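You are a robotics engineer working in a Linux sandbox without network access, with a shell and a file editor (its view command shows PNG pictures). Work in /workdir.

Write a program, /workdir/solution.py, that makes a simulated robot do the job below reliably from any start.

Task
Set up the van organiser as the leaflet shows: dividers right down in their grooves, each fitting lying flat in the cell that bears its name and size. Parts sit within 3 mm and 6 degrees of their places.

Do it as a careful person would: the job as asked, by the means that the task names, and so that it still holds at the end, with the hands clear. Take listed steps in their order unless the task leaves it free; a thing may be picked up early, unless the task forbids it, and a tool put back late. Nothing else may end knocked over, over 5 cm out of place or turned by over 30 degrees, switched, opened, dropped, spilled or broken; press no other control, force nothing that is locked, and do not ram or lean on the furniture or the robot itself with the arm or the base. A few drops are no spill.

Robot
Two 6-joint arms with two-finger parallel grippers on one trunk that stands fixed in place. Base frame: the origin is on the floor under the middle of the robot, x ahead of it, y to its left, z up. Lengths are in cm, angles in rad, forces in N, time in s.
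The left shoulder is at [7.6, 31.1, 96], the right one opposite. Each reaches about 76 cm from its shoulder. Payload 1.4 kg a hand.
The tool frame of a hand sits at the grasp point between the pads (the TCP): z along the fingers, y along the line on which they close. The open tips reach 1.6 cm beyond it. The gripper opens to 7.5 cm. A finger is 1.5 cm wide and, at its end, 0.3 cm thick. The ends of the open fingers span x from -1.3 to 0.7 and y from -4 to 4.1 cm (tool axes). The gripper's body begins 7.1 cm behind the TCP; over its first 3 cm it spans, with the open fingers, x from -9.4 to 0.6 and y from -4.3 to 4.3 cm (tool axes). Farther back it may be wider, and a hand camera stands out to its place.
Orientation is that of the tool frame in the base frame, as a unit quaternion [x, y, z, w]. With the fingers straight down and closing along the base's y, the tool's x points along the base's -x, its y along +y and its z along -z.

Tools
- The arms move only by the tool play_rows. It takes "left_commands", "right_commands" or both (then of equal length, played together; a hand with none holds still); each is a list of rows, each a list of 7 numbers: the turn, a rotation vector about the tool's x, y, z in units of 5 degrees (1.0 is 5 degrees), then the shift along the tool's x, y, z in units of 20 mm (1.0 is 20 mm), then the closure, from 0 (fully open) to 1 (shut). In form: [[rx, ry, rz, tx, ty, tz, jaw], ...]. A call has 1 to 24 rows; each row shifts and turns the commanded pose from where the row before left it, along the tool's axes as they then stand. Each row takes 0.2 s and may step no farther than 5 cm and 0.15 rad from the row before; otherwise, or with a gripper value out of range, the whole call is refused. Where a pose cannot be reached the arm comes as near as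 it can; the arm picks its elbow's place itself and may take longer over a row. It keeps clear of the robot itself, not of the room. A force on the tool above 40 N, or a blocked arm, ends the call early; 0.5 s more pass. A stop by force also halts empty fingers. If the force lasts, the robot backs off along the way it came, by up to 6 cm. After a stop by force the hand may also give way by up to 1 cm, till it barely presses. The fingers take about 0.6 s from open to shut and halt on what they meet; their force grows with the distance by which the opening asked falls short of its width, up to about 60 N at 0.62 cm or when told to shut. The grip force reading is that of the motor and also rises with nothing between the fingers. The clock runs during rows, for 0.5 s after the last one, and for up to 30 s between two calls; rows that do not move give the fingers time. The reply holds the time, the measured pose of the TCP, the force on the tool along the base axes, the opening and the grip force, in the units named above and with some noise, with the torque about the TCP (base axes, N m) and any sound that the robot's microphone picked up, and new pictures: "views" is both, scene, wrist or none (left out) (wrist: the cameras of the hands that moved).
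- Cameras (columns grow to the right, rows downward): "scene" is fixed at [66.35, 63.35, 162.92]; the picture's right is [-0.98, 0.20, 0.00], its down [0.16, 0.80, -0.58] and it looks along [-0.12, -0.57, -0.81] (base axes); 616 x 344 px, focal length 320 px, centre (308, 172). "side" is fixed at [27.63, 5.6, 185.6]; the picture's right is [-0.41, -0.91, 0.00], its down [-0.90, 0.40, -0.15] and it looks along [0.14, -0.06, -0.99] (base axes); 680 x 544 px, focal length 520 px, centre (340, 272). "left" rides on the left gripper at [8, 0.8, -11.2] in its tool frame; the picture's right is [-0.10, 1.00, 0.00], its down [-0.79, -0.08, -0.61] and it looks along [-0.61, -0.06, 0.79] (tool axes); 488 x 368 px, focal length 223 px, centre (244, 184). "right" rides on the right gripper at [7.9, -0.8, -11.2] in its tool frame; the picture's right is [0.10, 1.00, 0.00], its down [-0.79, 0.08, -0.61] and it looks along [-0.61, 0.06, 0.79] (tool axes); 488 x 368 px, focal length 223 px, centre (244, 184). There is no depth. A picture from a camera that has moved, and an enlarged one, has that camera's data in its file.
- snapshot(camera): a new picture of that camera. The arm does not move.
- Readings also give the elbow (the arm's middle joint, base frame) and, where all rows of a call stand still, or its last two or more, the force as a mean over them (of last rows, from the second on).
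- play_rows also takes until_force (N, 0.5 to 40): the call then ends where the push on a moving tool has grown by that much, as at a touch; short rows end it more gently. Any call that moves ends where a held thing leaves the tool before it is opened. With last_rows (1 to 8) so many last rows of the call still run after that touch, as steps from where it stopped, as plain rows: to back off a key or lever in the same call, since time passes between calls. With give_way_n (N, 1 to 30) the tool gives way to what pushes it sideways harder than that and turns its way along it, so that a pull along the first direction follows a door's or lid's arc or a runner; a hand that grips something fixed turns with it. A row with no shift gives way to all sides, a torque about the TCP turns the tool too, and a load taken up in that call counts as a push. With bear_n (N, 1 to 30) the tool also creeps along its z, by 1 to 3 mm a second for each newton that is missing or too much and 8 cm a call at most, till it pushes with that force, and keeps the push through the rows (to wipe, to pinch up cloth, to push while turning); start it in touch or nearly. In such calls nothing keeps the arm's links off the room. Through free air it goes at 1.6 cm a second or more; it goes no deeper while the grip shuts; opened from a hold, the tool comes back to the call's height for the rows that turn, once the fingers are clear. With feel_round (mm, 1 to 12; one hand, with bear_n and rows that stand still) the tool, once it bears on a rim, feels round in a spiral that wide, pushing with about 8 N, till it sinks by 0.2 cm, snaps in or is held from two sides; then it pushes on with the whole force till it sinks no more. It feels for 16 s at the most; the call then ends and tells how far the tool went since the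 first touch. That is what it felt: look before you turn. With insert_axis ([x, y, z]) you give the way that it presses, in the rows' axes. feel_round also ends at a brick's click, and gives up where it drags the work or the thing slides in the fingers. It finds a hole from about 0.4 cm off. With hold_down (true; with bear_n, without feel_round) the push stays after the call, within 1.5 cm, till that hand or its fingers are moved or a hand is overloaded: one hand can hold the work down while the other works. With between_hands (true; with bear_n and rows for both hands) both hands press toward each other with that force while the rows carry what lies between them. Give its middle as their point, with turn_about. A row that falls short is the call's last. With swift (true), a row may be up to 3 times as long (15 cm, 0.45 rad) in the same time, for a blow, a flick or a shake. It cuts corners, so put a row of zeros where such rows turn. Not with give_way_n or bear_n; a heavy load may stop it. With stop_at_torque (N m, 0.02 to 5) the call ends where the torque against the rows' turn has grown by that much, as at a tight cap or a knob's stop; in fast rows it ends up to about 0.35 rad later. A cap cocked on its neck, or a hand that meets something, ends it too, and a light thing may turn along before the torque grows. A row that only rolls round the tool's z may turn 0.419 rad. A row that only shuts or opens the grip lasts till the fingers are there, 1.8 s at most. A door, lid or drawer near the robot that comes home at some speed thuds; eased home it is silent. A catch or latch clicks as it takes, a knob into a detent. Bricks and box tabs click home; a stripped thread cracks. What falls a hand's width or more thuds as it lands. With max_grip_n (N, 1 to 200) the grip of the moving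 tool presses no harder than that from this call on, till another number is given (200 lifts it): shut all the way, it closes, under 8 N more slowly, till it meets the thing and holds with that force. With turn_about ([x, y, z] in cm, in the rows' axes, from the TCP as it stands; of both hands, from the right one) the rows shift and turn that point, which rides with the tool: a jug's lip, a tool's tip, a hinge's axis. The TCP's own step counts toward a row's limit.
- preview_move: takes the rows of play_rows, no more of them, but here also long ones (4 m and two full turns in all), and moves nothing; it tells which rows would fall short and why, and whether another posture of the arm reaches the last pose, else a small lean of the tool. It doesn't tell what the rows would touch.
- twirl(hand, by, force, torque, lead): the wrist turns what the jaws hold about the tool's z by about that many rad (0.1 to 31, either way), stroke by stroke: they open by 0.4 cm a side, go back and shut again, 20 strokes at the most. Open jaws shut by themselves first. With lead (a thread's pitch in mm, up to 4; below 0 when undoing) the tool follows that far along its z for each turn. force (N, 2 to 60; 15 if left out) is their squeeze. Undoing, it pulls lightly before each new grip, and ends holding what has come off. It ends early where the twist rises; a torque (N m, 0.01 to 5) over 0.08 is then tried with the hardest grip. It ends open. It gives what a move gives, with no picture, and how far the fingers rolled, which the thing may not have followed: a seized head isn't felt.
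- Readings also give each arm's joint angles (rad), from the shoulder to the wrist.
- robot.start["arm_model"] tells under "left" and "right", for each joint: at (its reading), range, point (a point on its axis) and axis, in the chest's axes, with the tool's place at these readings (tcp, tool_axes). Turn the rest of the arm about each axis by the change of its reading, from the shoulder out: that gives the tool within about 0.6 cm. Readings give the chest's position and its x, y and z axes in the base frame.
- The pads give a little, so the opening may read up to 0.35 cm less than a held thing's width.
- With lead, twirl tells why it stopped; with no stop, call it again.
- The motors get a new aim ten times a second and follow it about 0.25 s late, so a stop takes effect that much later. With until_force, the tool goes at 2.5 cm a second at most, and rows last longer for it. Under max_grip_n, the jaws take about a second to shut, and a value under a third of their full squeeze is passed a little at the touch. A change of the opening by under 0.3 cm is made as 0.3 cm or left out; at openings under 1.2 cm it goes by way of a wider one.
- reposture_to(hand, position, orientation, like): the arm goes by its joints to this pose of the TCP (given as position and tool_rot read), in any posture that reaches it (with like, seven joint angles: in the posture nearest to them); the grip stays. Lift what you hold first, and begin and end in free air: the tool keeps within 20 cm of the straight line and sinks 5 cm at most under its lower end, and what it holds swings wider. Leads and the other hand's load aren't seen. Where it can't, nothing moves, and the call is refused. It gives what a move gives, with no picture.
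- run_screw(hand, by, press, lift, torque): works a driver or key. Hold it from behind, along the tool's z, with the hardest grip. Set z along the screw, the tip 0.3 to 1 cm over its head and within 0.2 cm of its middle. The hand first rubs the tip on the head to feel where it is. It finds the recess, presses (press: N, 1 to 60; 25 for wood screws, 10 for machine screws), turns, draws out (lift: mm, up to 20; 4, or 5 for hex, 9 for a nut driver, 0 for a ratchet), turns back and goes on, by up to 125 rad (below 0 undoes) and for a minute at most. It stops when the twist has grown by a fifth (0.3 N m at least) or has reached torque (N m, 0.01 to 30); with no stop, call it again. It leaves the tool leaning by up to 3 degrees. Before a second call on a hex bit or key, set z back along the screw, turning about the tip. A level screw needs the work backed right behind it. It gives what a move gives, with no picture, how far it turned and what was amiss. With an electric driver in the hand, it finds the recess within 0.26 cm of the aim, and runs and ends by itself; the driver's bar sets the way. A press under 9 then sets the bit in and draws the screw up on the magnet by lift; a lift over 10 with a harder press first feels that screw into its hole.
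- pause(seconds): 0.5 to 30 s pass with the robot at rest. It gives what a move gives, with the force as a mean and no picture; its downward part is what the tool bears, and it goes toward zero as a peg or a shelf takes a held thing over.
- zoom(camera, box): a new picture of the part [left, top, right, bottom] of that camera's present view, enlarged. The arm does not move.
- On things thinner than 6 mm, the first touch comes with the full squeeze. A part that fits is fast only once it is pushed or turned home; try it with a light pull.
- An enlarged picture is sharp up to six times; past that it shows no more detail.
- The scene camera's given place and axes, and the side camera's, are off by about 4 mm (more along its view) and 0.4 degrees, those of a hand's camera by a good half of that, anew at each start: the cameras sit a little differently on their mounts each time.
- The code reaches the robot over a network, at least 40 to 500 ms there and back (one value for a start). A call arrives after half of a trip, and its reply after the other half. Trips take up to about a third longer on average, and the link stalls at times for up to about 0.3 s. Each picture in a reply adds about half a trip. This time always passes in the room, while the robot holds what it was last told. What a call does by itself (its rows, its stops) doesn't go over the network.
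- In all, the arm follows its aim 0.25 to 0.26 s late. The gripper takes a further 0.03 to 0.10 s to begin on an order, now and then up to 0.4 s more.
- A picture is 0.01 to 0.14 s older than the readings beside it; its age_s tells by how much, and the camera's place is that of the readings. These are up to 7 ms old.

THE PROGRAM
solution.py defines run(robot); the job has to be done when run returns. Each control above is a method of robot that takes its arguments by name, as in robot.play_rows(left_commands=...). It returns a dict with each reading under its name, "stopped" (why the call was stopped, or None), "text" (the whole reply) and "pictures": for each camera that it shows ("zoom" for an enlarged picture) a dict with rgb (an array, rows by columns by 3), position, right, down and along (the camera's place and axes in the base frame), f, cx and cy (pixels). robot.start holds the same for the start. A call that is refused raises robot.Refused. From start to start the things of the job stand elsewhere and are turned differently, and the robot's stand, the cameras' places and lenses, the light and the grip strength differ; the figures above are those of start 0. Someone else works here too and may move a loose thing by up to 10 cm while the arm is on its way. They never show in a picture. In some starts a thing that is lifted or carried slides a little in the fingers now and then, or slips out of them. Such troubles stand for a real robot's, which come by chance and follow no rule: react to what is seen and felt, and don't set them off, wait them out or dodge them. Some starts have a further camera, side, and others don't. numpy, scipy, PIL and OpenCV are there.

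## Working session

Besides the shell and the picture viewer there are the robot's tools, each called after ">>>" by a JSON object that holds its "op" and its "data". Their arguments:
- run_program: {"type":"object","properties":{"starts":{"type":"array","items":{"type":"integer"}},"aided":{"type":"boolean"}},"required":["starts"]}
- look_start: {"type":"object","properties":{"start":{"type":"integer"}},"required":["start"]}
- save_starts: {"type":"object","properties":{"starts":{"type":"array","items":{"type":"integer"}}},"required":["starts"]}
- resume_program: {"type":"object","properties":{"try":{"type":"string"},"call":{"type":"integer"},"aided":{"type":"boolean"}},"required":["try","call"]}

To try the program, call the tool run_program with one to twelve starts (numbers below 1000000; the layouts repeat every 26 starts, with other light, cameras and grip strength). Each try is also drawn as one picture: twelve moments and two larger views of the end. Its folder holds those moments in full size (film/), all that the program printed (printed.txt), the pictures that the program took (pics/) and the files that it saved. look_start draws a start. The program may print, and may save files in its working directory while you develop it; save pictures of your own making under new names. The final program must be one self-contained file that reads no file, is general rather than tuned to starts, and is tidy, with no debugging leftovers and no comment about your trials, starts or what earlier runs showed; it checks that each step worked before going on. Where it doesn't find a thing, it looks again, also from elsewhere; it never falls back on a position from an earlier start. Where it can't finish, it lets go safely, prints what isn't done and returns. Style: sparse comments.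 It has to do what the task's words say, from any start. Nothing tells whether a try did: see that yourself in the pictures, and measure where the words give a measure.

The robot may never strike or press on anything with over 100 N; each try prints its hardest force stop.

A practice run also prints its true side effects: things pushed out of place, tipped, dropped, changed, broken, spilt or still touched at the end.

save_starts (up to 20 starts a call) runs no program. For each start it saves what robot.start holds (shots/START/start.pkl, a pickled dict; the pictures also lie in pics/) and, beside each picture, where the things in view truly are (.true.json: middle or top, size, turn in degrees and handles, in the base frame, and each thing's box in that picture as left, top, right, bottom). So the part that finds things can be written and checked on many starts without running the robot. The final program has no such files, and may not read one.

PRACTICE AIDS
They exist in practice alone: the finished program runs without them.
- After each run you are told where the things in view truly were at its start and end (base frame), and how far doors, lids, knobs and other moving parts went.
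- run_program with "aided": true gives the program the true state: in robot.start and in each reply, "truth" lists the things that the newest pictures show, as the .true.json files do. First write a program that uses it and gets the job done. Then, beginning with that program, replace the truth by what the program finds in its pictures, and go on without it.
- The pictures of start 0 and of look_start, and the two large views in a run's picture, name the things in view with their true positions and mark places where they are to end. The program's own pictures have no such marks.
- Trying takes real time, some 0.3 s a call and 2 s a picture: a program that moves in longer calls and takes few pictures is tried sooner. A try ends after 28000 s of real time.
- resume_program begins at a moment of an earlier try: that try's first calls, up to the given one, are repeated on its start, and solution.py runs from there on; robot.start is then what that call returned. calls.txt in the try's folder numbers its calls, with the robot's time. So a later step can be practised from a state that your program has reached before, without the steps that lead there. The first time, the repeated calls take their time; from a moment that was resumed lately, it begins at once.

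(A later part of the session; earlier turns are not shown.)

```bash
cd /workdir; cat src/e_find.py src/f_plan.py
```

```text
from d_view import *  #DEV

# ---------------------------------------------------------------- finding things

CELL = 0.25
MAP_X, MAP_Y = np.meshgrid(np.arange(-26, 40, CELL), np.arange(-60, 54, CELL), indexing='ij')


def ground_height(x, y):
    xy = np.stack([x, y], -1)
    board = TABLE[1, 2] * np.clip(box_distance(xy, BOARD[:, :2]) / 3 + 0.3, 0, 1)
    return np.where((np.abs(x) < HALF_X) & (np.abs(y) < HALF_Y), FLOOR, board)


def from_above(views, images, z):
    """The images' mean on the map, at height z; near and steep views count most."""
    points = np.stack([MAP_X, MAP_Y, 0 * MAP_X + z], -1)
    total, count = 0, 0
    for view, image in zip(views, images):
        way = view.eye - points
        value = sample(image, view.project(points))
        weight = view.shows(points) * (value != 0) * (unit(way)[..., 2] ** 2 * 30 / norm(way, axis=-1)) ** 2
        total, count = total + weight * value, count + weight
    return np.float32(total / (count + 0.01))


def stencil(solids, size):
    """The solids round the origin, seen from above on the map's grid."""
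    x, y = np.meshgrid(*[np.arange(-size, size + 0.01, CELL)] * 2, indexing='ij')
    points = np.c_[x.ravel(), y.ravel(), 0 * x.ravel()]
    return np.min([s.distance(points) for s in solids], 0).reshape(x.shape)


def best_match(image, kernels):
    """For each cell of the map, the best response to any of the kernels, and which that is."""
    responses = np.array([cv2.filter2D(image, -1, k * CELL ** 2, borderType=cv2.BORDER_CONSTANT) for k in kernels])
    return responses.max(0), responses.argmax(0)


def find_leaflet(views):
    """The pose of the middle of the leaflet's front foot, or None."""
    image = from_above(views, [v.grey for v in views], TABLE[1, 2])
    yaws, kernels = rad(np.arange(-16, 17, 1.0)), []
    for yaw in yaws:
        u, v = np.meshgrid(np.arange(-11, 11.01, CELL), np.arange(-26, 26.01, CELL), indexing='ij')
        d = box_distance(np.stack([u, v], -1) @ rot(EZ * yaw)[:2, :2], np.array([[0, -21.5], [30, 21.5]]))
        kernels.append(np.where(d < 0, 1.0, -1.0) * (np.abs(d) < 1.2) * (u * np.cos(yaw) + v * np.sin(yaw) < 4))
    score, which = best_match(image, kernels)
    i = np.unravel_index(np.where(MAP_X > BOARD[1, 0], score, -1).argmax(), score.shape)
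    dbg('leaflet', score[i], MAP_X[i], MAP_Y[i], np.degrees(yaws[which[i]]))  #DBG
    return flat(MAP_X[i], MAP_Y[i], TABLE[1, 2], yaws[which[i]]) if score[i] > 40 else None


def leaflet_solids(foot):
    lean = rad(20)
    face = foot @ frame(rot(EY * lean)) @ flat(1.2, 0, 15.5)
    return [Solid(face, (1.5, 21.9, 16)), Solid(foot @ flat(13, 0, 5), (9, 21.9, 5))]


def silhouette(view, solids):
    mask = np.zeros(view.covered.shape, np.float32)
    for solid in solids:
        points = solid.outline()
        depth = (points - view.eye) @ view.pose[:3, 2] - 3
        front, back = points[depth > 0], points[depth <= 0]
        share = depth[depth > 0, None] / (depth[depth > 0, None] - depth[depth <= 0])
        if len(front):
            cut = front[:, None] + share[..., None] * (back - front[:, None])
            paint(mask, view.project(np.r_[front, cut.reshape(-1, 3)]))
    return mask


def edges_in_view(view, edges, others):
    points, along, out, kind = edges
    use = view.shows(points)
    near = [s for s in others if s.bounds[1, 2] > points[:, 2].min() and box_distance(points.mean(0), s.bounds) < 14]
    if near:
        use &= ~ray_meets_any(near, points, view.eye)
    points, uv = points[use], view.project(points[use])
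    normal = unit(view.project(points + 0.01 * along[use]) - uv)[:, ::-1] * [-1, 1]
    normal *= np.where(dot(view.project(points + 0.01 * out[use]) - uv, normal) < 0, -1, 1)[:, None]
    return points, uv, normal, kind[use]


def ray_meets_any(solids, points, eye):
    """Whether the box round any of the solids hides each point."""
    return np.any([behind_boxes(apply(inv(s.pose), points), apply(inv(s.pose), eye[None])[0],
                                np.outer((-1, 1), s.half)[None], 0.04) for s in solids], 0)


def by_colour(view, part, uv, normal, kind, reach):
    """Where along each normal the part's colour ends, in pixels, and how sure that is."""
    steps = np.linspace(-reach, reach, 25)
    total = np.cumsum(profiles(part.colour(view), uv, normal, steps, 1.0), 1) / 12
    top = total.max(1)
    sure = np.minimum(top, top - total[:, -1]).clip(0, 0.3) / 0.3
    return steps[total.argmax(1)] + reach / 24, (kind == 0) * sure


def by_contrast(view, part, uv, normal, kind, reach):
    """Where along each normal the sharpest edge or dark line lies, in pixels, and how sure that is."""
    steps = np.arange(-int(2 * reach) - 5, int(2 * reach) + 6) * 0.5
    level = gaussian_filter1d(np.log(profiles(view.rgb, uv, normal, steps, 3.0) + 8), 1.3, axis=1)
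    bright = level.mean(-1)
    step = level[:, 6:-2] - level[:, 2:-6]
    step = np.abs(step.mean(-1)) + 1.5 * norm(step - step.mean(-1, keepdims=True), axis=-1)
    line = (bright[:, :-8] + bright[:, 8:]) / 2 - bright[:, 4:-4]
    dark = np.minimum(bright[:, :-8], bright[:, 8:]) - bright[:, 4:-4]
    is_line = (kind == 2)[:, None]
    shift, strength = best_peak(np.where(is_line, line, step), np.where(is_line, 2 * dark, step), steps[4:-4], reach)
    return shift, (strength / 0.1).clip(0, 1) ** 2


def by_hue(view, part, uv, normal, kind, reach):
    """Where along each normal the yellow falls off, in pixels, and how sure that is."""
    steps = np.arange(-int(2 * reach) - 5, int(2 * reach) + 6) * 0.5
    rgb = gaussian_filter1d(profiles(view.rgb, uv, normal, steps, 1.5), 1.3, axis=1)
    level = rgb @ [0.15, 0.5, -1] / (rgb.mean((1, 2))[:, None] + 20)
    bright = np.log(rgb[..., :2].sum(-1) + 10)
    fall = np.where(kind[:, None] == 0, level[:, 2:-6] - level[:, 6:-2], np.abs(bright[:, 2:-6] - bright[:, 6:-2]))
    inside = np.maximum(*[sample(view.yellow, uv[:, None] + (steps[4:-4, None] - d) * normal[:, None]) for d in (1, 2)])
    shift, strength = best_peak(fall, fall * (inside > -0.9), steps[4:-4], reach)
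    return shift, (strength / 0.12).clip(0, 1) ** 2


def fit_part(part, pose, view, others, stages, spread, axes=np.eye(4)):
    """Moves a part's pose till its edges meet those in the view. Returns it and the share of the edges met.

    stages are pairs of a way to find edges and how far it looks.
    spread is the doubt of the pose given, along and about the axes, which ride with the part.
    """
    start, back, share = pose @ axes, inv(axes), 0.0
    held = start
    for measure, reach in stages:
        points, uv, normal, kind = edges_in_view(view, part.edges(held @ back, view.eye), others)
        if len(points) < 12:
            return held @ back, 0.0
        scale = view.f / ((points - view.eye) @ view.pose[:3, 2]).mean()
        shift, sure = measure(view, part, uv, normal, kind, max(reach * scale, 1.5))
        local, found = apply(inv(held), points), uv + shift[:, None] * normal
        for _ in range(4):
            seen = apply(inv(view.pose) @ held, local)
            miss = dot(found - view.project(apply(held, local)), normal) / scale
            g = view.f / scale / seen[:, 2:] * np.c_[normal, -dot(normal, seen[:, :2]) / seen[:, 2]]
            g = g @ view.pose[:3, :3].T @ held[:3, :3]
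            J = np.c_[g, np.cross(local, g)]
            weight = sure / (1 + (miss / (0.4 * reach)) ** 2) ** 2 / (0.6 * reach + 0.3 / scale) ** 2
            H = J.T @ (J * weight[:, None]) + np.diag(1 / spread ** 2)
            held = held @ twist(np.linalg.solve(H, J.T @ (weight * miss) - untwist(inv(start) @ held) / spread ** 2))
        share = (sure * (np.abs(miss) < 0.35 * reach)).sum() / max(len(miss), 25)
    return held @ back, share


ROUGH = [(by_colour, reach) for reach in (1.1, 1.0, 0.8, 0.6, 0.5)]
FINE = [(by_contrast, reach) for reach in (0.35, 0.3, 0.2, 0.15, 0.1)]
YELLOW = [(by_hue, reach) for reach in (1.0, 0.7, 0.5, 0.3, 0.2, 0.12, 0.1)]
SLID = np.array([1.5, 1.5, 0.03, 0.02, 0.02, 0.4])
NUDGED = np.array([0.6, 0.6, 0.25, 0.04, 0.04, 0.15])
LOOSE = np.array([1.5, 1.5, 0.4, 0.2, 0.2, 0.4])


def cover(part, pose, views, others):
    """The share of the part's outline that has its colour, less the share that hasn't, and how well it was seen."""
    total, count = 0, 1e-6
    solids = part.solids(pose)
    near = [s for s in others if s.bounds[1, 2] > pose[2, 3] and box_distance(pose[:3, 3], s.bounds) < 12]
    for view in views:
        mask = silhouette(view, solids)
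        way = view.eye - pose[:3, 3]
        front = [s for s in near if dot(np.clip(pose[:3, 3], *s.bounds)[:2] - pose[:2, 3], way[:2]) > 0]
        image = part.colour(view) * (1 - silhouette(view, front))
        uv = view.project(np.vstack([s.outline() for s in solids]))
        seen = (mask * (image != 0)).sum() / (mask.sum() + 1)
        weight = (seen * ((uv > 0) & (uv < view.size)).all(1).mean()) ** 6 * unit(way)[2] ** 2 * (30 / norm(way)) ** 2
        total, count = total + weight * (mask * image).sum() / (seen * mask.sum() + 1), count + weight
    return total / count, count


def find_fittings(parts, views, others):
    """Poses for those of the parts that show in the views and are none of the other solids."""
    thin = [np.ones((int(0.45 * v.f / v.eye[2]) + 1,) * 2) for v in views]
    standing = [s for s in others if s.bounds[1, 2] > FLOOR + 0.05]
    images = [cv2.morphologyEx(v.grey, cv2.MORPH_OPEN, k) * (1 - silhouette(v, standing)) for v, k in zip(views, thin)]
    ground = ground_height(MAP_X, MAP_Y)
    image = from_above(views, images, ground + 1.1) - 0.1
    yaws = rad(np.arange(0, 360, 12))
    matches = []
    for part in parts:
        shapes = [stencil(part.solids(flat(0, 0, 0, yaw) @ flat(*-part.middle)), 5.5) for yaw in yaws]
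        matches.append(best_match(image, [np.float32(d < -0.1) for d in shapes]))
    peak = np.max([score / area(part) ** 0.5 for part, (score, _) in zip(parts, matches)], 0)
    spots, scores, taken = [], [], []
    while len(spots) < len(parts) + 4 and peak.max() > 0.4:
        i = np.unravel_index(peak.argmax(), peak.shape)
        apart = np.hypot(MAP_X - MAP_X[i], MAP_Y - MAP_Y[i])
        near = best_views(views, np.array([MAP_X[i], MAP_Y[i], 1.0]), 3)
        poses, worth = [], []
        for part, (score, which) in zip(parts, matches):
            j = np.unravel_index(np.where(apart < 2.6, score, -99).argmax(), score.shape)
            pose = flat(MAP_X[j], MAP_Y[j], ground[j] + part.radius, yaws[which[j]]) @ flat(*-part.middle)
            share = 0
            if score[j] / area(part) ** 0.5 > 0.55 * peak[i]:
                fits = [fit_part(part, pose, v, standing, ROUGH, SLID)[0] for v in near]
                covers = np.array([cover(part, p, [v], standing) for p, v in zip(fits, near)]).reshape(-1, 2)
                share = covers[:, 0] @ covers[:, 1] / (covers[:, 1].sum() + 0.003)
                pose = fits[covers[:, 1].argmax()] if fits else pose
            poses.append(pose)
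            worth.append((share - 0.05) * area(part))
        k = np.argmax(worth)
        middle = apply(poses[k], parts[k].middle[None])[0]
        if clearance(taken, poses[k][None], parts[k].balls)[0] > -1.2:
            taken += parts[k].solids(poses[k])
            spots.append((middle, poses))
            scores.append(worth)
        cells = np.c_[MAP_X[apart < 9], MAP_Y[apart < 9], 0 * apart[apart < 9] + middle[2]]
        peak[apart < 9] *= np.min([s.distance(cells) for s in parts[k].solids(poses[k])], 0) > 1.2
        peak[apart < 3] = 0
    scores = np.reshape(scores, (-1, len(parts)))
    dbg('spots', np.c_[np.reshape([m for m, _ in spots], (-1, 3)), scores].round(1))  #DBG
    return {parts[k]: spots[i][1][k] for i, k in zip(*linear_sum_assignment(-scores.clip(0))) if scores[i, k] > 0}


def best_views(views, point, count):
    ring = point + 4.0 * radial(np.arange(8) * np.pi / 4)[0]
    worth = np.array([v.shows(ring).mean() ** 4 * unit(v.eye - point)[2] ** 2 / norm(v.eye - point) ** 2 for v in views])
    return [views[i] for i in np.argsort(-worth)[:count] if worth[i] > 0.1 * worth.max()]


def refine(part, pose, view, others):
    """The exact pose of a part that lies about there, perhaps aslant, and the share of its edges that were met."""
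    best = fit_part(part, pose, view, others, ROUGH[2:] + FINE, LOOSE)
    middle = apply(pose, part.middle[None])[0]
    for axis in radial(np.arange(6) * np.pi / 3)[0]:
        if best[1] < 0.72:
            tilted = frame(rot(axis * 0.35), middle + 0.3 * EZ * (middle[2] < 0.7)) @ flat(*-middle) @ pose
            best = max(best, fit_part(part, tilted, view, others, ROUGH[2:] + FINE, LOOSE), key=lambda fit: fit[1])
    again = fit_part(part, best[0], view, others, FINE, LOOSE)
    return max(best, again, key=lambda fit: fit[1])


def area(part):
    return 2 * part.radius * (len(part.arms) * part.reach - (len(part.arms) - 2) * part.radius)

from b_things import *  #DEV

# ---------------------------------------------------------------- planning

LIFT = 5.0


def grasp_costs(arm, grasps, pose, solids):
    """The cost of each grasp on a part at this pose; infinite where the hand can't be there."""
    tools = pose @ grasps.pose
    back = moved(tools, 2.0 * grasps.away @ pose[:3, :3].T)
    room = joint_room(arm.joints(tools))
    cost = np.full(len(tools), np.inf)
    ok = np.nonzero(room > 0.05)[0]
    if len(ok):
        room[ok] = np.minimum(room[ok], joint_room(arm.joints(moved(tools[ok], EZ * (LIFT + 0.5)))))
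        ok = ok[room[ok] > 0.05]
        free = clearance(solids, tools[ok], hand_balls(grasps.width[ok] + PLAY, arm.side), 1.0)
        ok, free = ok[free > 0], free[free > 0]
        free = np.minimum(free, clearance(solids, back[ok], hand_balls(grasps.width[ok] + PLAY, arm.side), 1.0))
        cost[ok] = np.where(free > 0, 5 * np.exp(-np.abs(free) / 0.2) + 3 * np.exp(-room[ok] / 0.09), np.inf)
    return cost


class Move:
    def __init__(self, cost=np.inf, arm=None, grasp=None, place=None, final=True):
        self.cost, self.arm, self.grasp, self.place, self.final = cost, arm, grasp, place, final


def cheapest(cost, count):
    best = np.argsort(cost)[:count]
    return best[np.isfinite(cost[best])]


def plan_move(arms, part, target, solids, stages, avoid=lambda arm, grasps: 0):
    """The next move of a part: to its target if one grasp will do, else to the best of the stages on the way."""
    g = part.grasps
    first = {arm: g.cost + avoid(arm, g) + grasp_costs(arm, g, part.pose, solids) for arm in arms}
    last = {arm: g.cost + grasp_costs(arm, g, target, solids) for arm in arms}
    best = Move()
    for arm, turn in itertools.product(arms, part.turns):
        i = cheapest(first[arm], 8000 // len(part.turns))
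        cost = first[arm][i] + grasp_costs(arm, g[i], target @ turn, solids)
        if len(i) and cost.min() < best.cost:
            best = Move(cost.min(), arm, g[i[cost.argmin()]], target @ turn)
    if best.cost < 4.5:
        return best
    picks = {arm: varied(g, first[arm]) for arm in arms}
    puts = {arm: varied(g, last[arm]) for arm in arms}
    for stage in stages():
        def options(choice, costs):
            for arm, turn in itertools.product(arms, part.turns):
                i = choice[arm]
                if len(i):
                    cost = costs[arm][i] + grasp_costs(arm, g[i], stage @ turn, solids)
                    yield Move(cost.min(), arm, g[i[cost.argmin()]], stage @ turn, False)

        move = min(options(picks, first), key=lambda m: m.cost, default=Move())
        if move.cost + 2 < best.cost:
            move.cost += 1 + min([30] + [m.cost for m in options(puts, last)])
            best = min(best, move, key=lambda m: m.cost)
    return best


def varied(grasps, cost, count=40):
    """Cheap grasps that differ from one another."""
    chosen, cost = [], cost.copy()
    while len(chosen) < count and np.isfinite(cost.min()):
        i = cost.argmin()
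        chosen.append(i)
        unlike = norm(grasps.pose[:, :3, :3] - grasps.pose[i, :3, :3], axis=(1, 2))
        cost += 1.5 * np.exp(-unlike / 0.4)
        cost[i] = np.inf
    return np.array(chosen, int)


def free_places(part, solids, arms, tray, rng, count=70):
    """Places where a fitting can lie for a while, those that both hands reach well first."""
    x, y = grid(np.arange(-14.5, 8, 1.0), np.arange(-38, 39, 1.0))
    outside = (np.abs(x) > HALF_X + 2) | (np.abs(y) > HALF_Y + 2)
    spots = np.c_[x, y, 0 * x][outside]
    cells = apply(tray, np.array([[-ROW, -y, FLOOR] for y, _ in CELLS.values()]))
    spots = np.r_[spots[rng.integers(len(spots), size=1500)], np.repeat(cells, 25, 0)]
    R = rot(np.outer(rng.integers(24, size=len(spots)) * np.pi / 12, EZ))
    poses = frame(R, spots + EZ * part.radius - R @ part.middle)
    standing = [s for s in solids if s.bounds[1, 2] > FLOOR + 0.05]
    room = clearance(standing, poses, part.balls)
    poses = poses[(room > 0.6) & (poses[:, 0, 3] > BOARD[0, 0] + 1.8)]
    far = np.max([norm(poses[:, :2, 3] - arm.shoulder[:2], axis=1) for arm in arms], 0)
    near = np.min([norm(poses[:, :2, 3] - arm.shoulder[:2], axis=1) for arm in arms], 0)
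    order = np.argsort(np.where(np.arange(len(far)) % 3, far, near + 15) + rng.normal(0, 4, len(far)))
    return poses[order[:count]]


def viewpoint(arm, point, distance, solids, unlike=()):
    """Joints from which the camera looks down on a point, if possible from another side than the eyes in unlike."""
    slant, side, roll, ahead = grid(rad(np.arange(4, 62, 8)), rad(np.arange(0, 360, 30)), rad(np.arange(0, 360, 20)),
                                    (0.25, 0.42))
    way = np.c_[np.sin(slant) * np.cos(side), np.sin(slant) * np.sin(side), np.cos(slant)]
    R = rot(np.cross(EZ, way) * (slant / np.sin(slant))[:, None]) @ rot(np.outer(roll, EZ)) @ DOWN
    tools = frame(R @ rot(np.outer(-ahead, EX)), point + distance * way) @ inv(arm.model.mount)
    q = arm.joints(tools)
    cost = 3 * slant ** 2 + 0.1 * norm(q - arm.q, axis=1) + 0.6 * (1 + tools[:, 2, 2]) - ahead + 0.1 * q[:, 5] ** 2
    cost += sum(1.5 * np.exp(-(norm(way - unit(eye - point), axis=1) / 0.4) ** 2) for eye in unlike)
    ok = cheapest(np.where(joint_room(q) > 0.08, cost, np.inf), 900)
    ok = ok[clearance(solids, tools[ok], hand_balls(7.5, arm.side), 3.0) > 2.9] if len(ok) else ok
    return q[ok[0]] if len(ok) else None


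def route(arm, goal, solids, balls):
    """Joint poses by way of which the hand and its load get to the goal with room to spare."""
    def room(stops):
        path = np.vstack([np.linspace(a, b, 25) for a, b in zip(stops, stops[1:])])
        return clearance(solids, arm.model.tool(path), balls, 2.5)

    ends = room([arm.q, goal])
    needed = min(ends[0], ends[-1]) - 0.25
    best = ends.min(), [goal]
    tools = arm.model.tool(np.array([arm.q, goal]))
    for up, back in ((3, 0), (6, 0), (4, 6), (8, 6), (10, 0), (10, 12), (5, 14), (14, 8)):
        if best[0] > needed:
            break
        inward = unit((arm.shoulder - tools[:, :3, 3]) * [1, 1, 0])
        via = np.clip(arm.joints(moved(tools, EZ * up + back * inward)), LIMITS[:, 0] + 0.08, LIMITS[:, 1] - 0.08)
        for stops in ([via[0], goal], [via[1], goal], [*via, goal]):
            least = room([arm.q, *stops]).min()
            if least > best[0] + 0.05:
                best = least, stops
    if best[0] < min(needed, 0.2):
        raise Trouble('no free way for the hand')
    return best[1]
```

```bash
cd /workdir; cat src/g_job.py; cat dev/wrap.py; cat solution.py; cat dev/ed.py dev/ns.py; cat src/dbgtool.py dev/dbgtool.py 2>/dev/null
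```

```text
from e_find import *  #DEV
from f_plan import *  #DEV

# ---------------------------------------------------------------- getting about and looking

class Bench:
    """The two arms, what they have seen and how they get about."""

    def __init__(self, robot):
        self.robot, self.rng = robot, np.random.default_rng(0)
        pictures = robot.start['pictures']
        tray, _ = rough_tray([View(p, camera_pose(p)) for name, p in pictures.items() if name in ('scene', 'side')])
        self.arms = [Arm(robot, name, inv(tray)) for name in ('left', 'right')]
        self.fittings = [Fitting(kind, size) for size in (22, 15) for kind in CELLS]
        self.dividers = [Divider(None) for _ in RACK_Y]
        self.parts = self.dividers + self.fittings
        self.fixed = [Solid.upright(box) for box in (BOARD, TABLE, NEIGHBOURS, *RAILS)]
        self.walls = [Solid.upright(box) for box in (*WALLS, [[-10, -18, 0], [10, 18, FLOOR]])]
        self.tray, self.slide = np.eye(4), np.zeros(3)
        self.unseen = [Solid.upright([[-22, -56, 0], [24, 50, 5]])]
        self.leaflet = [Solid.upright([[18, -40, 0], [45, 40, 30]])]
        self.busy = None

    def solids(self, but=None):
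        parts = [p for p in self.parts if p is not but and p.pose is not None]
        walls = [Solid(self.tray @ wall.pose, wall.half) for wall in self.walls]
        return self.fixed + self.leaflet + walls + [s for p in parts for s in p.solids(p.pose)]

    def in_tray(self, part):
        return part.pose is not None and (np.abs((inv(self.tray) @ part.pose)[:2, 3]) < (HALF_X, HALF_Y)).all()

    def shift_tray(self, tray):
        for part in self.parts:
            if self.in_tray(part):
                part.pose = tray @ inv(self.tray) @ part.pose
        self.tray = tray

    def obstacles(self, but=None):
        return self.solids(but) + self.unseen * any(p.pose is None for p in self.parts)

    def park(self, arm):
        goal = inverse(frame(DOWN, (23, 48 * arm.side, 100)), arm.side)
        if np.abs(goal - arm.q).max() > 0.1:
            self.travel(arm, goal)

    def use(self, arm):
        if self.busy is not arm:
            self.park(self.arms[arm is self.arms[0]])
            self.busy = arm

    def travel(self, arm, goal):
        balls, load = hand_balls(max(arm.width, 7.5 * (1 - arm.closure)), arm.side), arm.load
        if load:
            balls = np.r_[balls, np.c_[apply(arm.grip, load.balls[:, :3]), load.balls[:, 3]]]
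        for q in route(arm, goal, self.obstacles(load), balls):
            if not arm.swing(q):
                raise Trouble('the arm was stopped on its way')

    def look(self, arm):
        """A picture from the hand. Where it shows the tray, that corrects the arm's model and the tray's place."""
        arm.send([], 1, views='wrist')
        model, picture, back = arm.model, arm.reply['pictures'][arm.name], inv(self.tray)
        guess = back @ arm.tool @ model.mount
        view = View(picture, guess, model.mount, arm.width)
        arm.carry()
        boxes = np.r_[WALLS, [s.bounds for p in self.parts if p.pose is not None for s in p.solids(back @ p.pose)] or WALLS]
        covariance = fit_tray(view, boxes) if model.sights else None
        for _ in range(3 * (len(model.sights) < 4)):
            if covariance is None:
                view.pose = guess
                search_tray(view, self.rng)
                covariance = fit_tray(view, boxes)
        if covariance is not None:
            dbg('      look', arm.name, ((self.tray @ view.pose @ inv(model.mount))[:3, 3] - arm.tool[:3, 3]) * 10, view.quality)  #DBG
            steps = twist(np.eye(6)[[0, 1, 5]] * 1e-4)
            G = untwist(inv(view.pose) @ steps @ view.pose).T * 1e4 * self.slide
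            x, y, yaw = self.slide * (G.T @ model.learn(arm.q, arm.lean, self.tray @ view.pose, covariance + G @ G.T))
            self.shift_tray(self.tray @ flat(x, y, 0, yaw))
            arm.carry()
        view = View(picture, arm.tool @ model.mount, model.mount, arm.width, self.tray)
        view.on_tray = covariance is not None
        view.picture = picture; view.truth = arm.reply.get('truth'); view.width = arm.width  #DBG
        return view

    def enlarge(self, arm, view, part):
        """A sharper picture of a part, from where the view was taken."""
        uv = view.project(np.vstack([s.outline() for s in part.solids(part.pose)]))
        low, high = np.clip([uv.min(0), uv.max(0)], 0, view.size)
        margin = 1.2 * view.f / norm(part.pose[:3, 3] - view.eye)
        half = view.size * np.clip((((high - low) / 2 + margin) / view.size).max(), 1 / 12, 1 / 2)
        middle = np.clip((low + high) / 2, half, view.size - half)
        reply = self.robot.zoom(camera=arm.name, box=[int(round(v)) for v in np.r_[middle - half, middle + half]])
        close = View(reply['pictures']['zoom'], view.pose, view.mount, arm.width, self.tray)
        close.picture = reply['pictures']['zoom']; close.truth = view.truth; close.width = arm.width  #DBG
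        return close

    def calibrate(self, arm):
        """Looks at the tray from several sides till the arm's model is good."""
        self.use(arm)
        eyes = []
        for x, y, distance in ((-3, 3, 33), (-4, 8, 26), (0, -2, 28), (-5, 9, 22), (2, 6, 24), (-4, 2, 22), (0, 0, 32),
                               (-5, 12, 30), (-5, -4, 30), (0, 8, 28)):
            q = viewpoint(arm, np.array([x, y * arm.side, 0.0]), distance, self.obstacles(), eyes)
            if q is not None and len(arm.model.sights) < 6:
                self.travel(arm, q)
                eyes.append(self.look(arm).eye)
        if len(arm.model.sights) < 4:
            raise Trouble('the tray was not found')

    def sweep(self, arm, earlier=()):
        """Pictures of this arm's half of the bench."""
        self.use(arm)
        arm.closure = 1.0
        views = []
        for x, y in ((-13, 10), (-11, 35), (12, 36), (13, 22), (-2, 46), (15, 0)):
            q = viewpoint(arm, np.array([x, y * arm.side, 0.0]), 31, self.obstacles(), [v.eye for v in earlier])
            if q is not None:
                self.travel(arm, q)
                views.append(self.look(arm))
        return views

    def survey(self):
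        views = []
        for arm in self.arms[::-1]:
            arm.closure = 1.0
            self.calibrate(arm)
            views += self.sweep(arm)
        foot = find_leaflet(views)
        if foot is not None:
            self.leaflet = leaflet_solids(foot)
        for divider, y in zip(self.dividers, RACK_Y):
            divider.pose = flat(RACK_X, y, Divider.HALF[2])
        for part, pose in find_fittings(self.fittings, views, self.solids()).items():
            part.pose = pose

    def measure(self, arm, view, part, known=True):
        """Fits a part that is not held to an enlarged picture. Returns the share of its edges that were met."""
        close, others = self.enlarge(arm, view, part), self.solids(part)
        if part.kind == 'divider':
            pose, share = fit_part(part, part.pose, close, others, YELLOW, np.array([0.7, 0.3, 0.2, 0.03, 0.008, 0.03]))
        elif known:
            pose, share = max((fit_part(part, part.pose, close, others, stages, NUDGED) for stages in (FINE, ROUGH[2:] + FINE)),
                              key=lambda fit: fit[1])
        else:
            pose, share = refine(part, part.pose, close, others)
        note('measure', close, part, pose, share, others)  #DBG
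        if share > 0.5:
            part.pose = part.upright(pose)
        return share

    def inspect(self, part):
        """Takes a close look at a part from above; True if it is where it was thought to be."""
        eyes, best = [], (0, part.pose)
        middle = apply(part.pose, part.middle[None])[0]
        arms = sorted(self.arms, key=lambda a: norm(a.shoulder - middle) - 8 * (a is self.busy))
        for arm, distance in itertools.product(arms, (22, 19, 27, 33)):
            q = viewpoint(arm, middle, distance, self.obstacles(), eyes) if best[0] < 0.78 and len(eyes) < 2 else None
            if q is not None:
                self.use(arm)
                self.travel(arm, q)
                view = self.look(arm)
                eyes.append(view.eye)
                best = max(best, (self.measure(arm, view, part, False), part.pose), key=lambda fit: fit[0])
        part.pose = best[1]
        return best[0] > 0.5


# ---------------------------------------------------------------- the job

class Job(Bench):
    def opening(self, arm, tool, away, width, part):
        """As wide as the fingers can open here with room to spare."""
        tools = moved(tool, np.outer((0, 1, 2), away))
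        rooms = [clearance(self.solids(part), tools, hand_balls(width + play, arm.side), 0.3).min() + 0.01 * play
                 for play in (PLAY, 1.4, 2.0)]
        return min(7.5, width + (PLAY, 1.4, 2.0)[np.argmax(rooms)])

    def pick(self, part, move):
        arm, grasp, planned = move.arm, move.grasp, part.pose
        tips = apply(grasp.pose, 1.2 * EZ[None])

        def stance(back, up=0):
            """The planned grasp, following the part's place and heading but not its slant."""
            turn = rot(EZ * rotvec(part.pose[:3, :3] @ planned[:3, :3].T)[2]) @ planned[:3, :3]
            R = turn @ grasp.pose[:3, :3]
            return frame(R, apply(part.pose, tips)[0] - 1.2 * R[:, 2] + back * turn @ grasp.away + up * EZ)

        self.use(arm)
        width = self.opening(arm, stance(0), planned[:3, :3] @ grasp.away, grasp.width, part)
        arm.closure = 1 - width / 7.5
        self.travel(arm, arm.joints(stance(2.5, 2.5)))
        for back in (2.5, 0):
            if self.measure(arm, self.look(arm), part) < 0.5:
                raise Trouble(f'the {part.name} has gone')
            room = clearance(self.solids(part), stance(0)[None], hand_balls(width, arm.side))[0]
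            if room < -0.2 or gap(planned, part.pose)[1] > 0.15 or joint_room(arm.joints(stance(0))) < 0.01:
                raise Trouble(f'the {part.name} lies differently')
            if not arm.line(stance(back), 0.7):
                raise Trouble('the hand met something')
            arm.settle(stance(back), EZ, tries=4)
        dbg('    at', (untwist(inv(stance(0)) @ arm.tool) * [10, 10, 10, 57, 57, 57]).round(1))  #DBG
        arm.open_to(0)
        dbg('    shut', arm.width, grasp.width, (untwist(inv(stance(0)) @ arm.tool) * [10, 10, 10, 57, 57, 57]).round(1))  #DBG
        if not max(0.07, grasp.width - 0.5) < arm.width < grasp.width + 0.3:
            raise Trouble(f'the {part.name} was missed')
        grip = inv(arm.tool) @ part.pose
        arm.load, arm.grip = part, moved(grip, -EY * apply(grip, tips)[0, 1])
        if not arm.line(moved(arm.tool, EZ * max(2, FLOOR + LIFT + 1.5 - part.pose[2, 3]))):
            raise Trouble('the arm was stopped while lifting')

    def check_grip(self, arm):
        """Sees how the part now sits in the fingers."""
        part = arm.load
        view = self.look(arm)
        close = self.enlarge(arm, view, part)
        if part.kind == 'divider':
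            stages, spread = YELLOW[2:], np.array([0.1, 0.15, 0.1, 0.03, 0.008, 0.03])
        else:
            stages, spread = FINE, np.array([0.3, 0.1, 0.3, 0.05, 0.15, 0.04])
        pose, share = fit_part(part, part.pose, close, self.solids(part), stages, spread, inv(arm.grip) @ flat(0, 0, 1.2))
        note('grip', close, part, pose, share, self.solids(part))  #DBG
        if share > 0.4:
            arm.grip = inv(arm.tool) @ pose

    def lay(self, arm, part, place):
        def stance(up):
            return moved(place() @ inv(arm.grip), up * EZ)

        arm.line(stance(0.9), 0.7)
        self.check_grip(arm)
        arm.line(stance(0.1), 0.5)
        arm.settle(stance(0.08), apply(arm.grip, part.middle[None])[0], (0.06, 0.06, 0.08, 0.03, 0.03, 0.02))
        dbg('    down', (untwist(inv(place()) @ arm.tool @ arm.grip) * [10, 10, 10, 57, 57, 57]).round(1), arm.reply[arm.name + '_wrist_force'])  #DBG

    def slot(self, arm, part, place):
        """The near corner goes in first and up to its wall, so that the far corner clears the other wall."""
        near = -np.sign(place()[:3, 0] @ self.tray[:3, 0])
        corner = Divider.HALF * [near, 0, -1]

        def stance(depth, shift, lean):
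            turn = frame(rot(EY * near * rad(lean)), corner + [near * shift, 0, RIM - FLOOR - depth])
            return place() @ turn @ flat(*-corner) @ inv(arm.grip)

        def short(goal):
            return (apply(arm.tool, apply(arm.grip, corner[None])) - apply(goal, apply(arm.grip, corner[None])))[0]

        arm.line(stance(-0.5, -0.25, 5), 0.5)
        self.check_grip(arm)
        point = apply(arm.grip, corner[None])[0]
        arm.settle(stance(-0.3, -0.25, 5), point, (0.08, 0.06, 0.15, 0.03, 0.012, 0.012))
        for depth, shift, lean, tries in ((0.4, -0.25, 5, 2), (0.42, 0.15, 5, 2), (1.3, 0.25, 5, 0), (2.3, 0.3, 0, 0)):
            goal = stance(depth, shift, lean)
            arm.line(goal, 0.3, free=False)
            arm.settle(goal, point, (0.12, 0.15, 0.12, 0.04, 0.02, 0.02), tries)
            dbg('    slot', depth, (short(goal) * 10).round(1), (untwist(inv(goal) @ arm.tool)[3:] * 57).round(1), arm.reply[arm.name + '_wrist_force'], truly(self, arm))  #DBG

    def place(self, part, move):
        arm = move.arm
        rides = (np.abs((inv(move.tray) @ move.place)[:2, 3]) < (HALF_X, HALF_Y)).all()

        def place():
            return self.tray @ inv(move.tray) @ move.place if rides else move.place

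        self.travel(arm, arm.joints(moved(place() @ inv(arm.grip), LIFT * EZ)))
        self.check_grip(arm)
        (self.slot if part.kind == 'divider' else self.lay)(arm, part, place)
        away = place()[:3, :3] @ move.grasp.away
        arm.open_to(self.opening(arm, arm.tool, away, move.grasp.width, part))
        arm.load, part.pose = None, place()
        arm.line(moved(arm.tool, 2.5 * away), 0.7)
        arm.line(moved(arm.tool, 2.5 * EZ))
        self.measure(arm, self.look(arm), part)

    def withdraw(self, arm):
        arm.open_to(max(arm.width + 0.6, 7.5 * (1 - arm.closure)))
        arm.load = None
        if arm.tool[2, 3] < 7:
            arm.line(moved(arm.tool, EZ * (8 - arm.tool[2, 3])))

    def put(self, part):
        for attempt in range(4):
            try:
                if part.kind != 'divider' and not self.inspect(part):
                    raise Trouble('lost')
                solids = self.solids(part)
                stages = (lambda: [self.tray @ groove(-1, y) for y in (9, 6, 0, -3, -9)]) if part.kind == 'divider' else (
                    lambda: free_places(part, solids, self.arms, self.tray, self.rng))
                move = plan_move(self.arms, part, self.tray @ part.target, solids, stages)
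                move.tray = self.tray
                if move.arm is None:
                    raise Trouble('no plan')
                dbg('PUT', part.name, move.arm.name, round(move.cost, 1), move.final, 'from', part.pose[:3, 3].round(1), 'to', move.place[:3, 3].round(1), 'w', move.grasp.width, 'z', (part.pose @ move.grasp.pose)[:3, 2], move.arm.reply['clock'])  #DBG
                self.pick(part, move)
                self.place(part, move)
                if move.final:
                    return
            except Trouble as trouble:
                dbg('TROUBLE', part.name, trouble)  #DBG
                self.withdraw(self.busy)
                if str(trouble) in ('lost', 'no plan'):
                    return

    def work(self):
        self.survey()
        self.slide = np.array([1.0, 1.0, 0.05])
        grooves = [groove(1, y) for y in FAR_GROOVES[::-1]] + [groove(-1, y) for y in NEAR_GROOVES[::-1]]
        for divider, target in zip(self.dividers, grooves):
            divider.target = target
        for part in self.parts:
            if part.pose is not None:
                self.put(part)
        self.park(self.busy)


def run(robot):
    Job(robot).work()
import sys,builtins,os; sys.path[:0]=['/workdir/src','/workdir/dev']
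from dbgtool import *
import g_job as G
from g_job import *
S={'n':0,'o':None}
def tname(f): return 'yellow divider' if f.kind=='divider' else ('large ' if f.size==22 else 'small ')+f.kind
def terr(f,P,T):
    if not T or S['o'] is None: return ''
    m=apply(P,f.middle[None])[0];ts=[t for t in T if t['name']==tname(f)]
    if not ts: return 'not in truth'
    t=min(ts,key=lambda t:norm(np.array(t['centre'])-S['o']-m));c=m-(np.array(t['centre'])-S['o']);tr=[u for u in T if u['name']=='van organiser'];J=S['job'];w=''
    if tr and J.in_tray(f): dt=J.tray[:2,3]-(np.array(tr[0]['centre'])-S['o'])[:2];w=' tray %s %.1f/%.0f'%((dt*10).round(1),np.degrees(np.arctan2(J.tray[1,0],J.tray[0,0])),tr[0]['yaw']+90)
    per={'cross':90,'coupling':180,'divider':180}.get(f.kind,360)
    R=P[:3,:3]@rot(-EZ*np.pi/2*(f.kind in('tee','elbow','divider')))
    y=(np.degrees(np.arctan2(R[1,0],R[0,0]))-t['yaw']+per/2)%per-per/2
    return 'ERR %s yaw %.1f tilt %.0f/%s'%((c*10).round(1),y,np.degrees(abs(np.arcsin(P[2,0])) if f.kind=='coupling' else np.arccos(min(1,P[2,2]))),t['tilt'])+w
def note(tag,v,f,P,share,others):
    S['n']+=1;d=untwist(inv(f.pose)@P)*[10,10,10,57,57,57]
    dbg('   ',S['n'],tag,f.name,'%.2f'%share,'d',d.round(1),terr(f,P,v.truth))
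    im=v.rgb.copy()
    for Q,col in ((f.pose,(0,0,255)),(P,(255,0,0))):
        pts,uv,n,k=edges_in_view(v,f.edges(Q,v.eye),others)
        for u in uv: cv2.circle(im,tuple(int(x) for x in (u-.5)*8),7,col,-1,cv2.LINE_AA,3)
    cv2.putText(im,'%d %s %s %.2f'%(S['n'],tag,f.name,share),(4,16),0,.55,(255,255,255),2)
    os.makedirs('n',exist_ok=True);Image.fromarray(im.clip(0,255).astype(np.uint8)).save('n/%03d.jpg'%S['n'],quality=88)
    dump('note',v.picture,v.pose,v.mount,v.width,v.truth,S['n'],tag,f.name,f.pose,P,share,[(p.name,p.pose) for p in S['job'].parts if p is not f])
builtins.note=note
_i=Job.__init__
def init(self,robot):
    _i(self,robot);S['job']=self
    o=inv(self.arms[0].model.base0)[:3,3];S['o']=np.array([round((o[0]-1.3)/5)*5+1.3,round((o[1]-2)/5)*5+2,73.2])
    dv=[t for t in robot.start.get('truth',[]) if 'div' in t['name']]
    if dv: S['o'][0]=dv[0]['centre'][0]+8.5;S['o'][1]=min([(t['centre'][1]-y for t in dv[:1] for y in RACK_Y)][0],key=lambda y:abs(y-S['o'][1]))
    dbg('origin',S['o'],o)
Job.__init__=init
def truly(job,arm):
    T=arm.reply.get('truth')
    if not T or not arm.load: return ''
    arm.carry();return terr(arm.load,arm.load.pose,T)
builtins.truly=truly
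import sys; sys.path[:0]=['/workdir/src','/workdir/dev']
from wrap import *
def sub(p,*pairs):
    p='/workdir/src/'+p;s=open(p).read()
    for a,b in zip(pairs[::2],pairs[1::2]):
        assert s.count(a)==1,(p,a,s.count(a));s=s.replace(a,b)
    open(p,'w').write(s)
def cut(p,a,b,new):
    p='/workdir/src/'+p;s=open(p).read();i=s.index(a);j=s.index(b,i+1) if b else len(s)
    open(p,'w').write(s[:i]+new+s[j:])
import sys;from data import *
run=sys.argv[1];ns=[]
for a in sys.argv[2:]: ns+=list(range(int(a.split('-')[0]),int(a.split('-')[-1])+1))
ims=[np.array(Image.open(f'/workdir/runs/{run}/n/{n:03d}.jpg').resize((488,368))) for n in ns]
sheet(ims,min(4,len(ims)),'a',1 if len(ims)>2 else 1.6)
import pickle, numpy as np, builtins
from PIL import Image
np.set_printoptions(precision=2,suppress=True,linewidth=200)
_f=None
def dbg(*a):
    global _f
    if _f is None: _f=open('log.txt','a')
    print(*[round(float(x),3) if isinstance(x,(float,np.floating)) else x for x in a],file=_f,flush=True)
def dump(*a):
    with open('dump.pkl','ab') as f: pickle.dump(a,f)
def loads(run):
    out=[]
    with open(f'/workdir/runs/{run}/dump.pkl','rb') as f:
        while True:
            try: out.append(pickle.load(f))
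            except EOFError: return out
builtins.dbg=dbg;builtins.dump=dump
```

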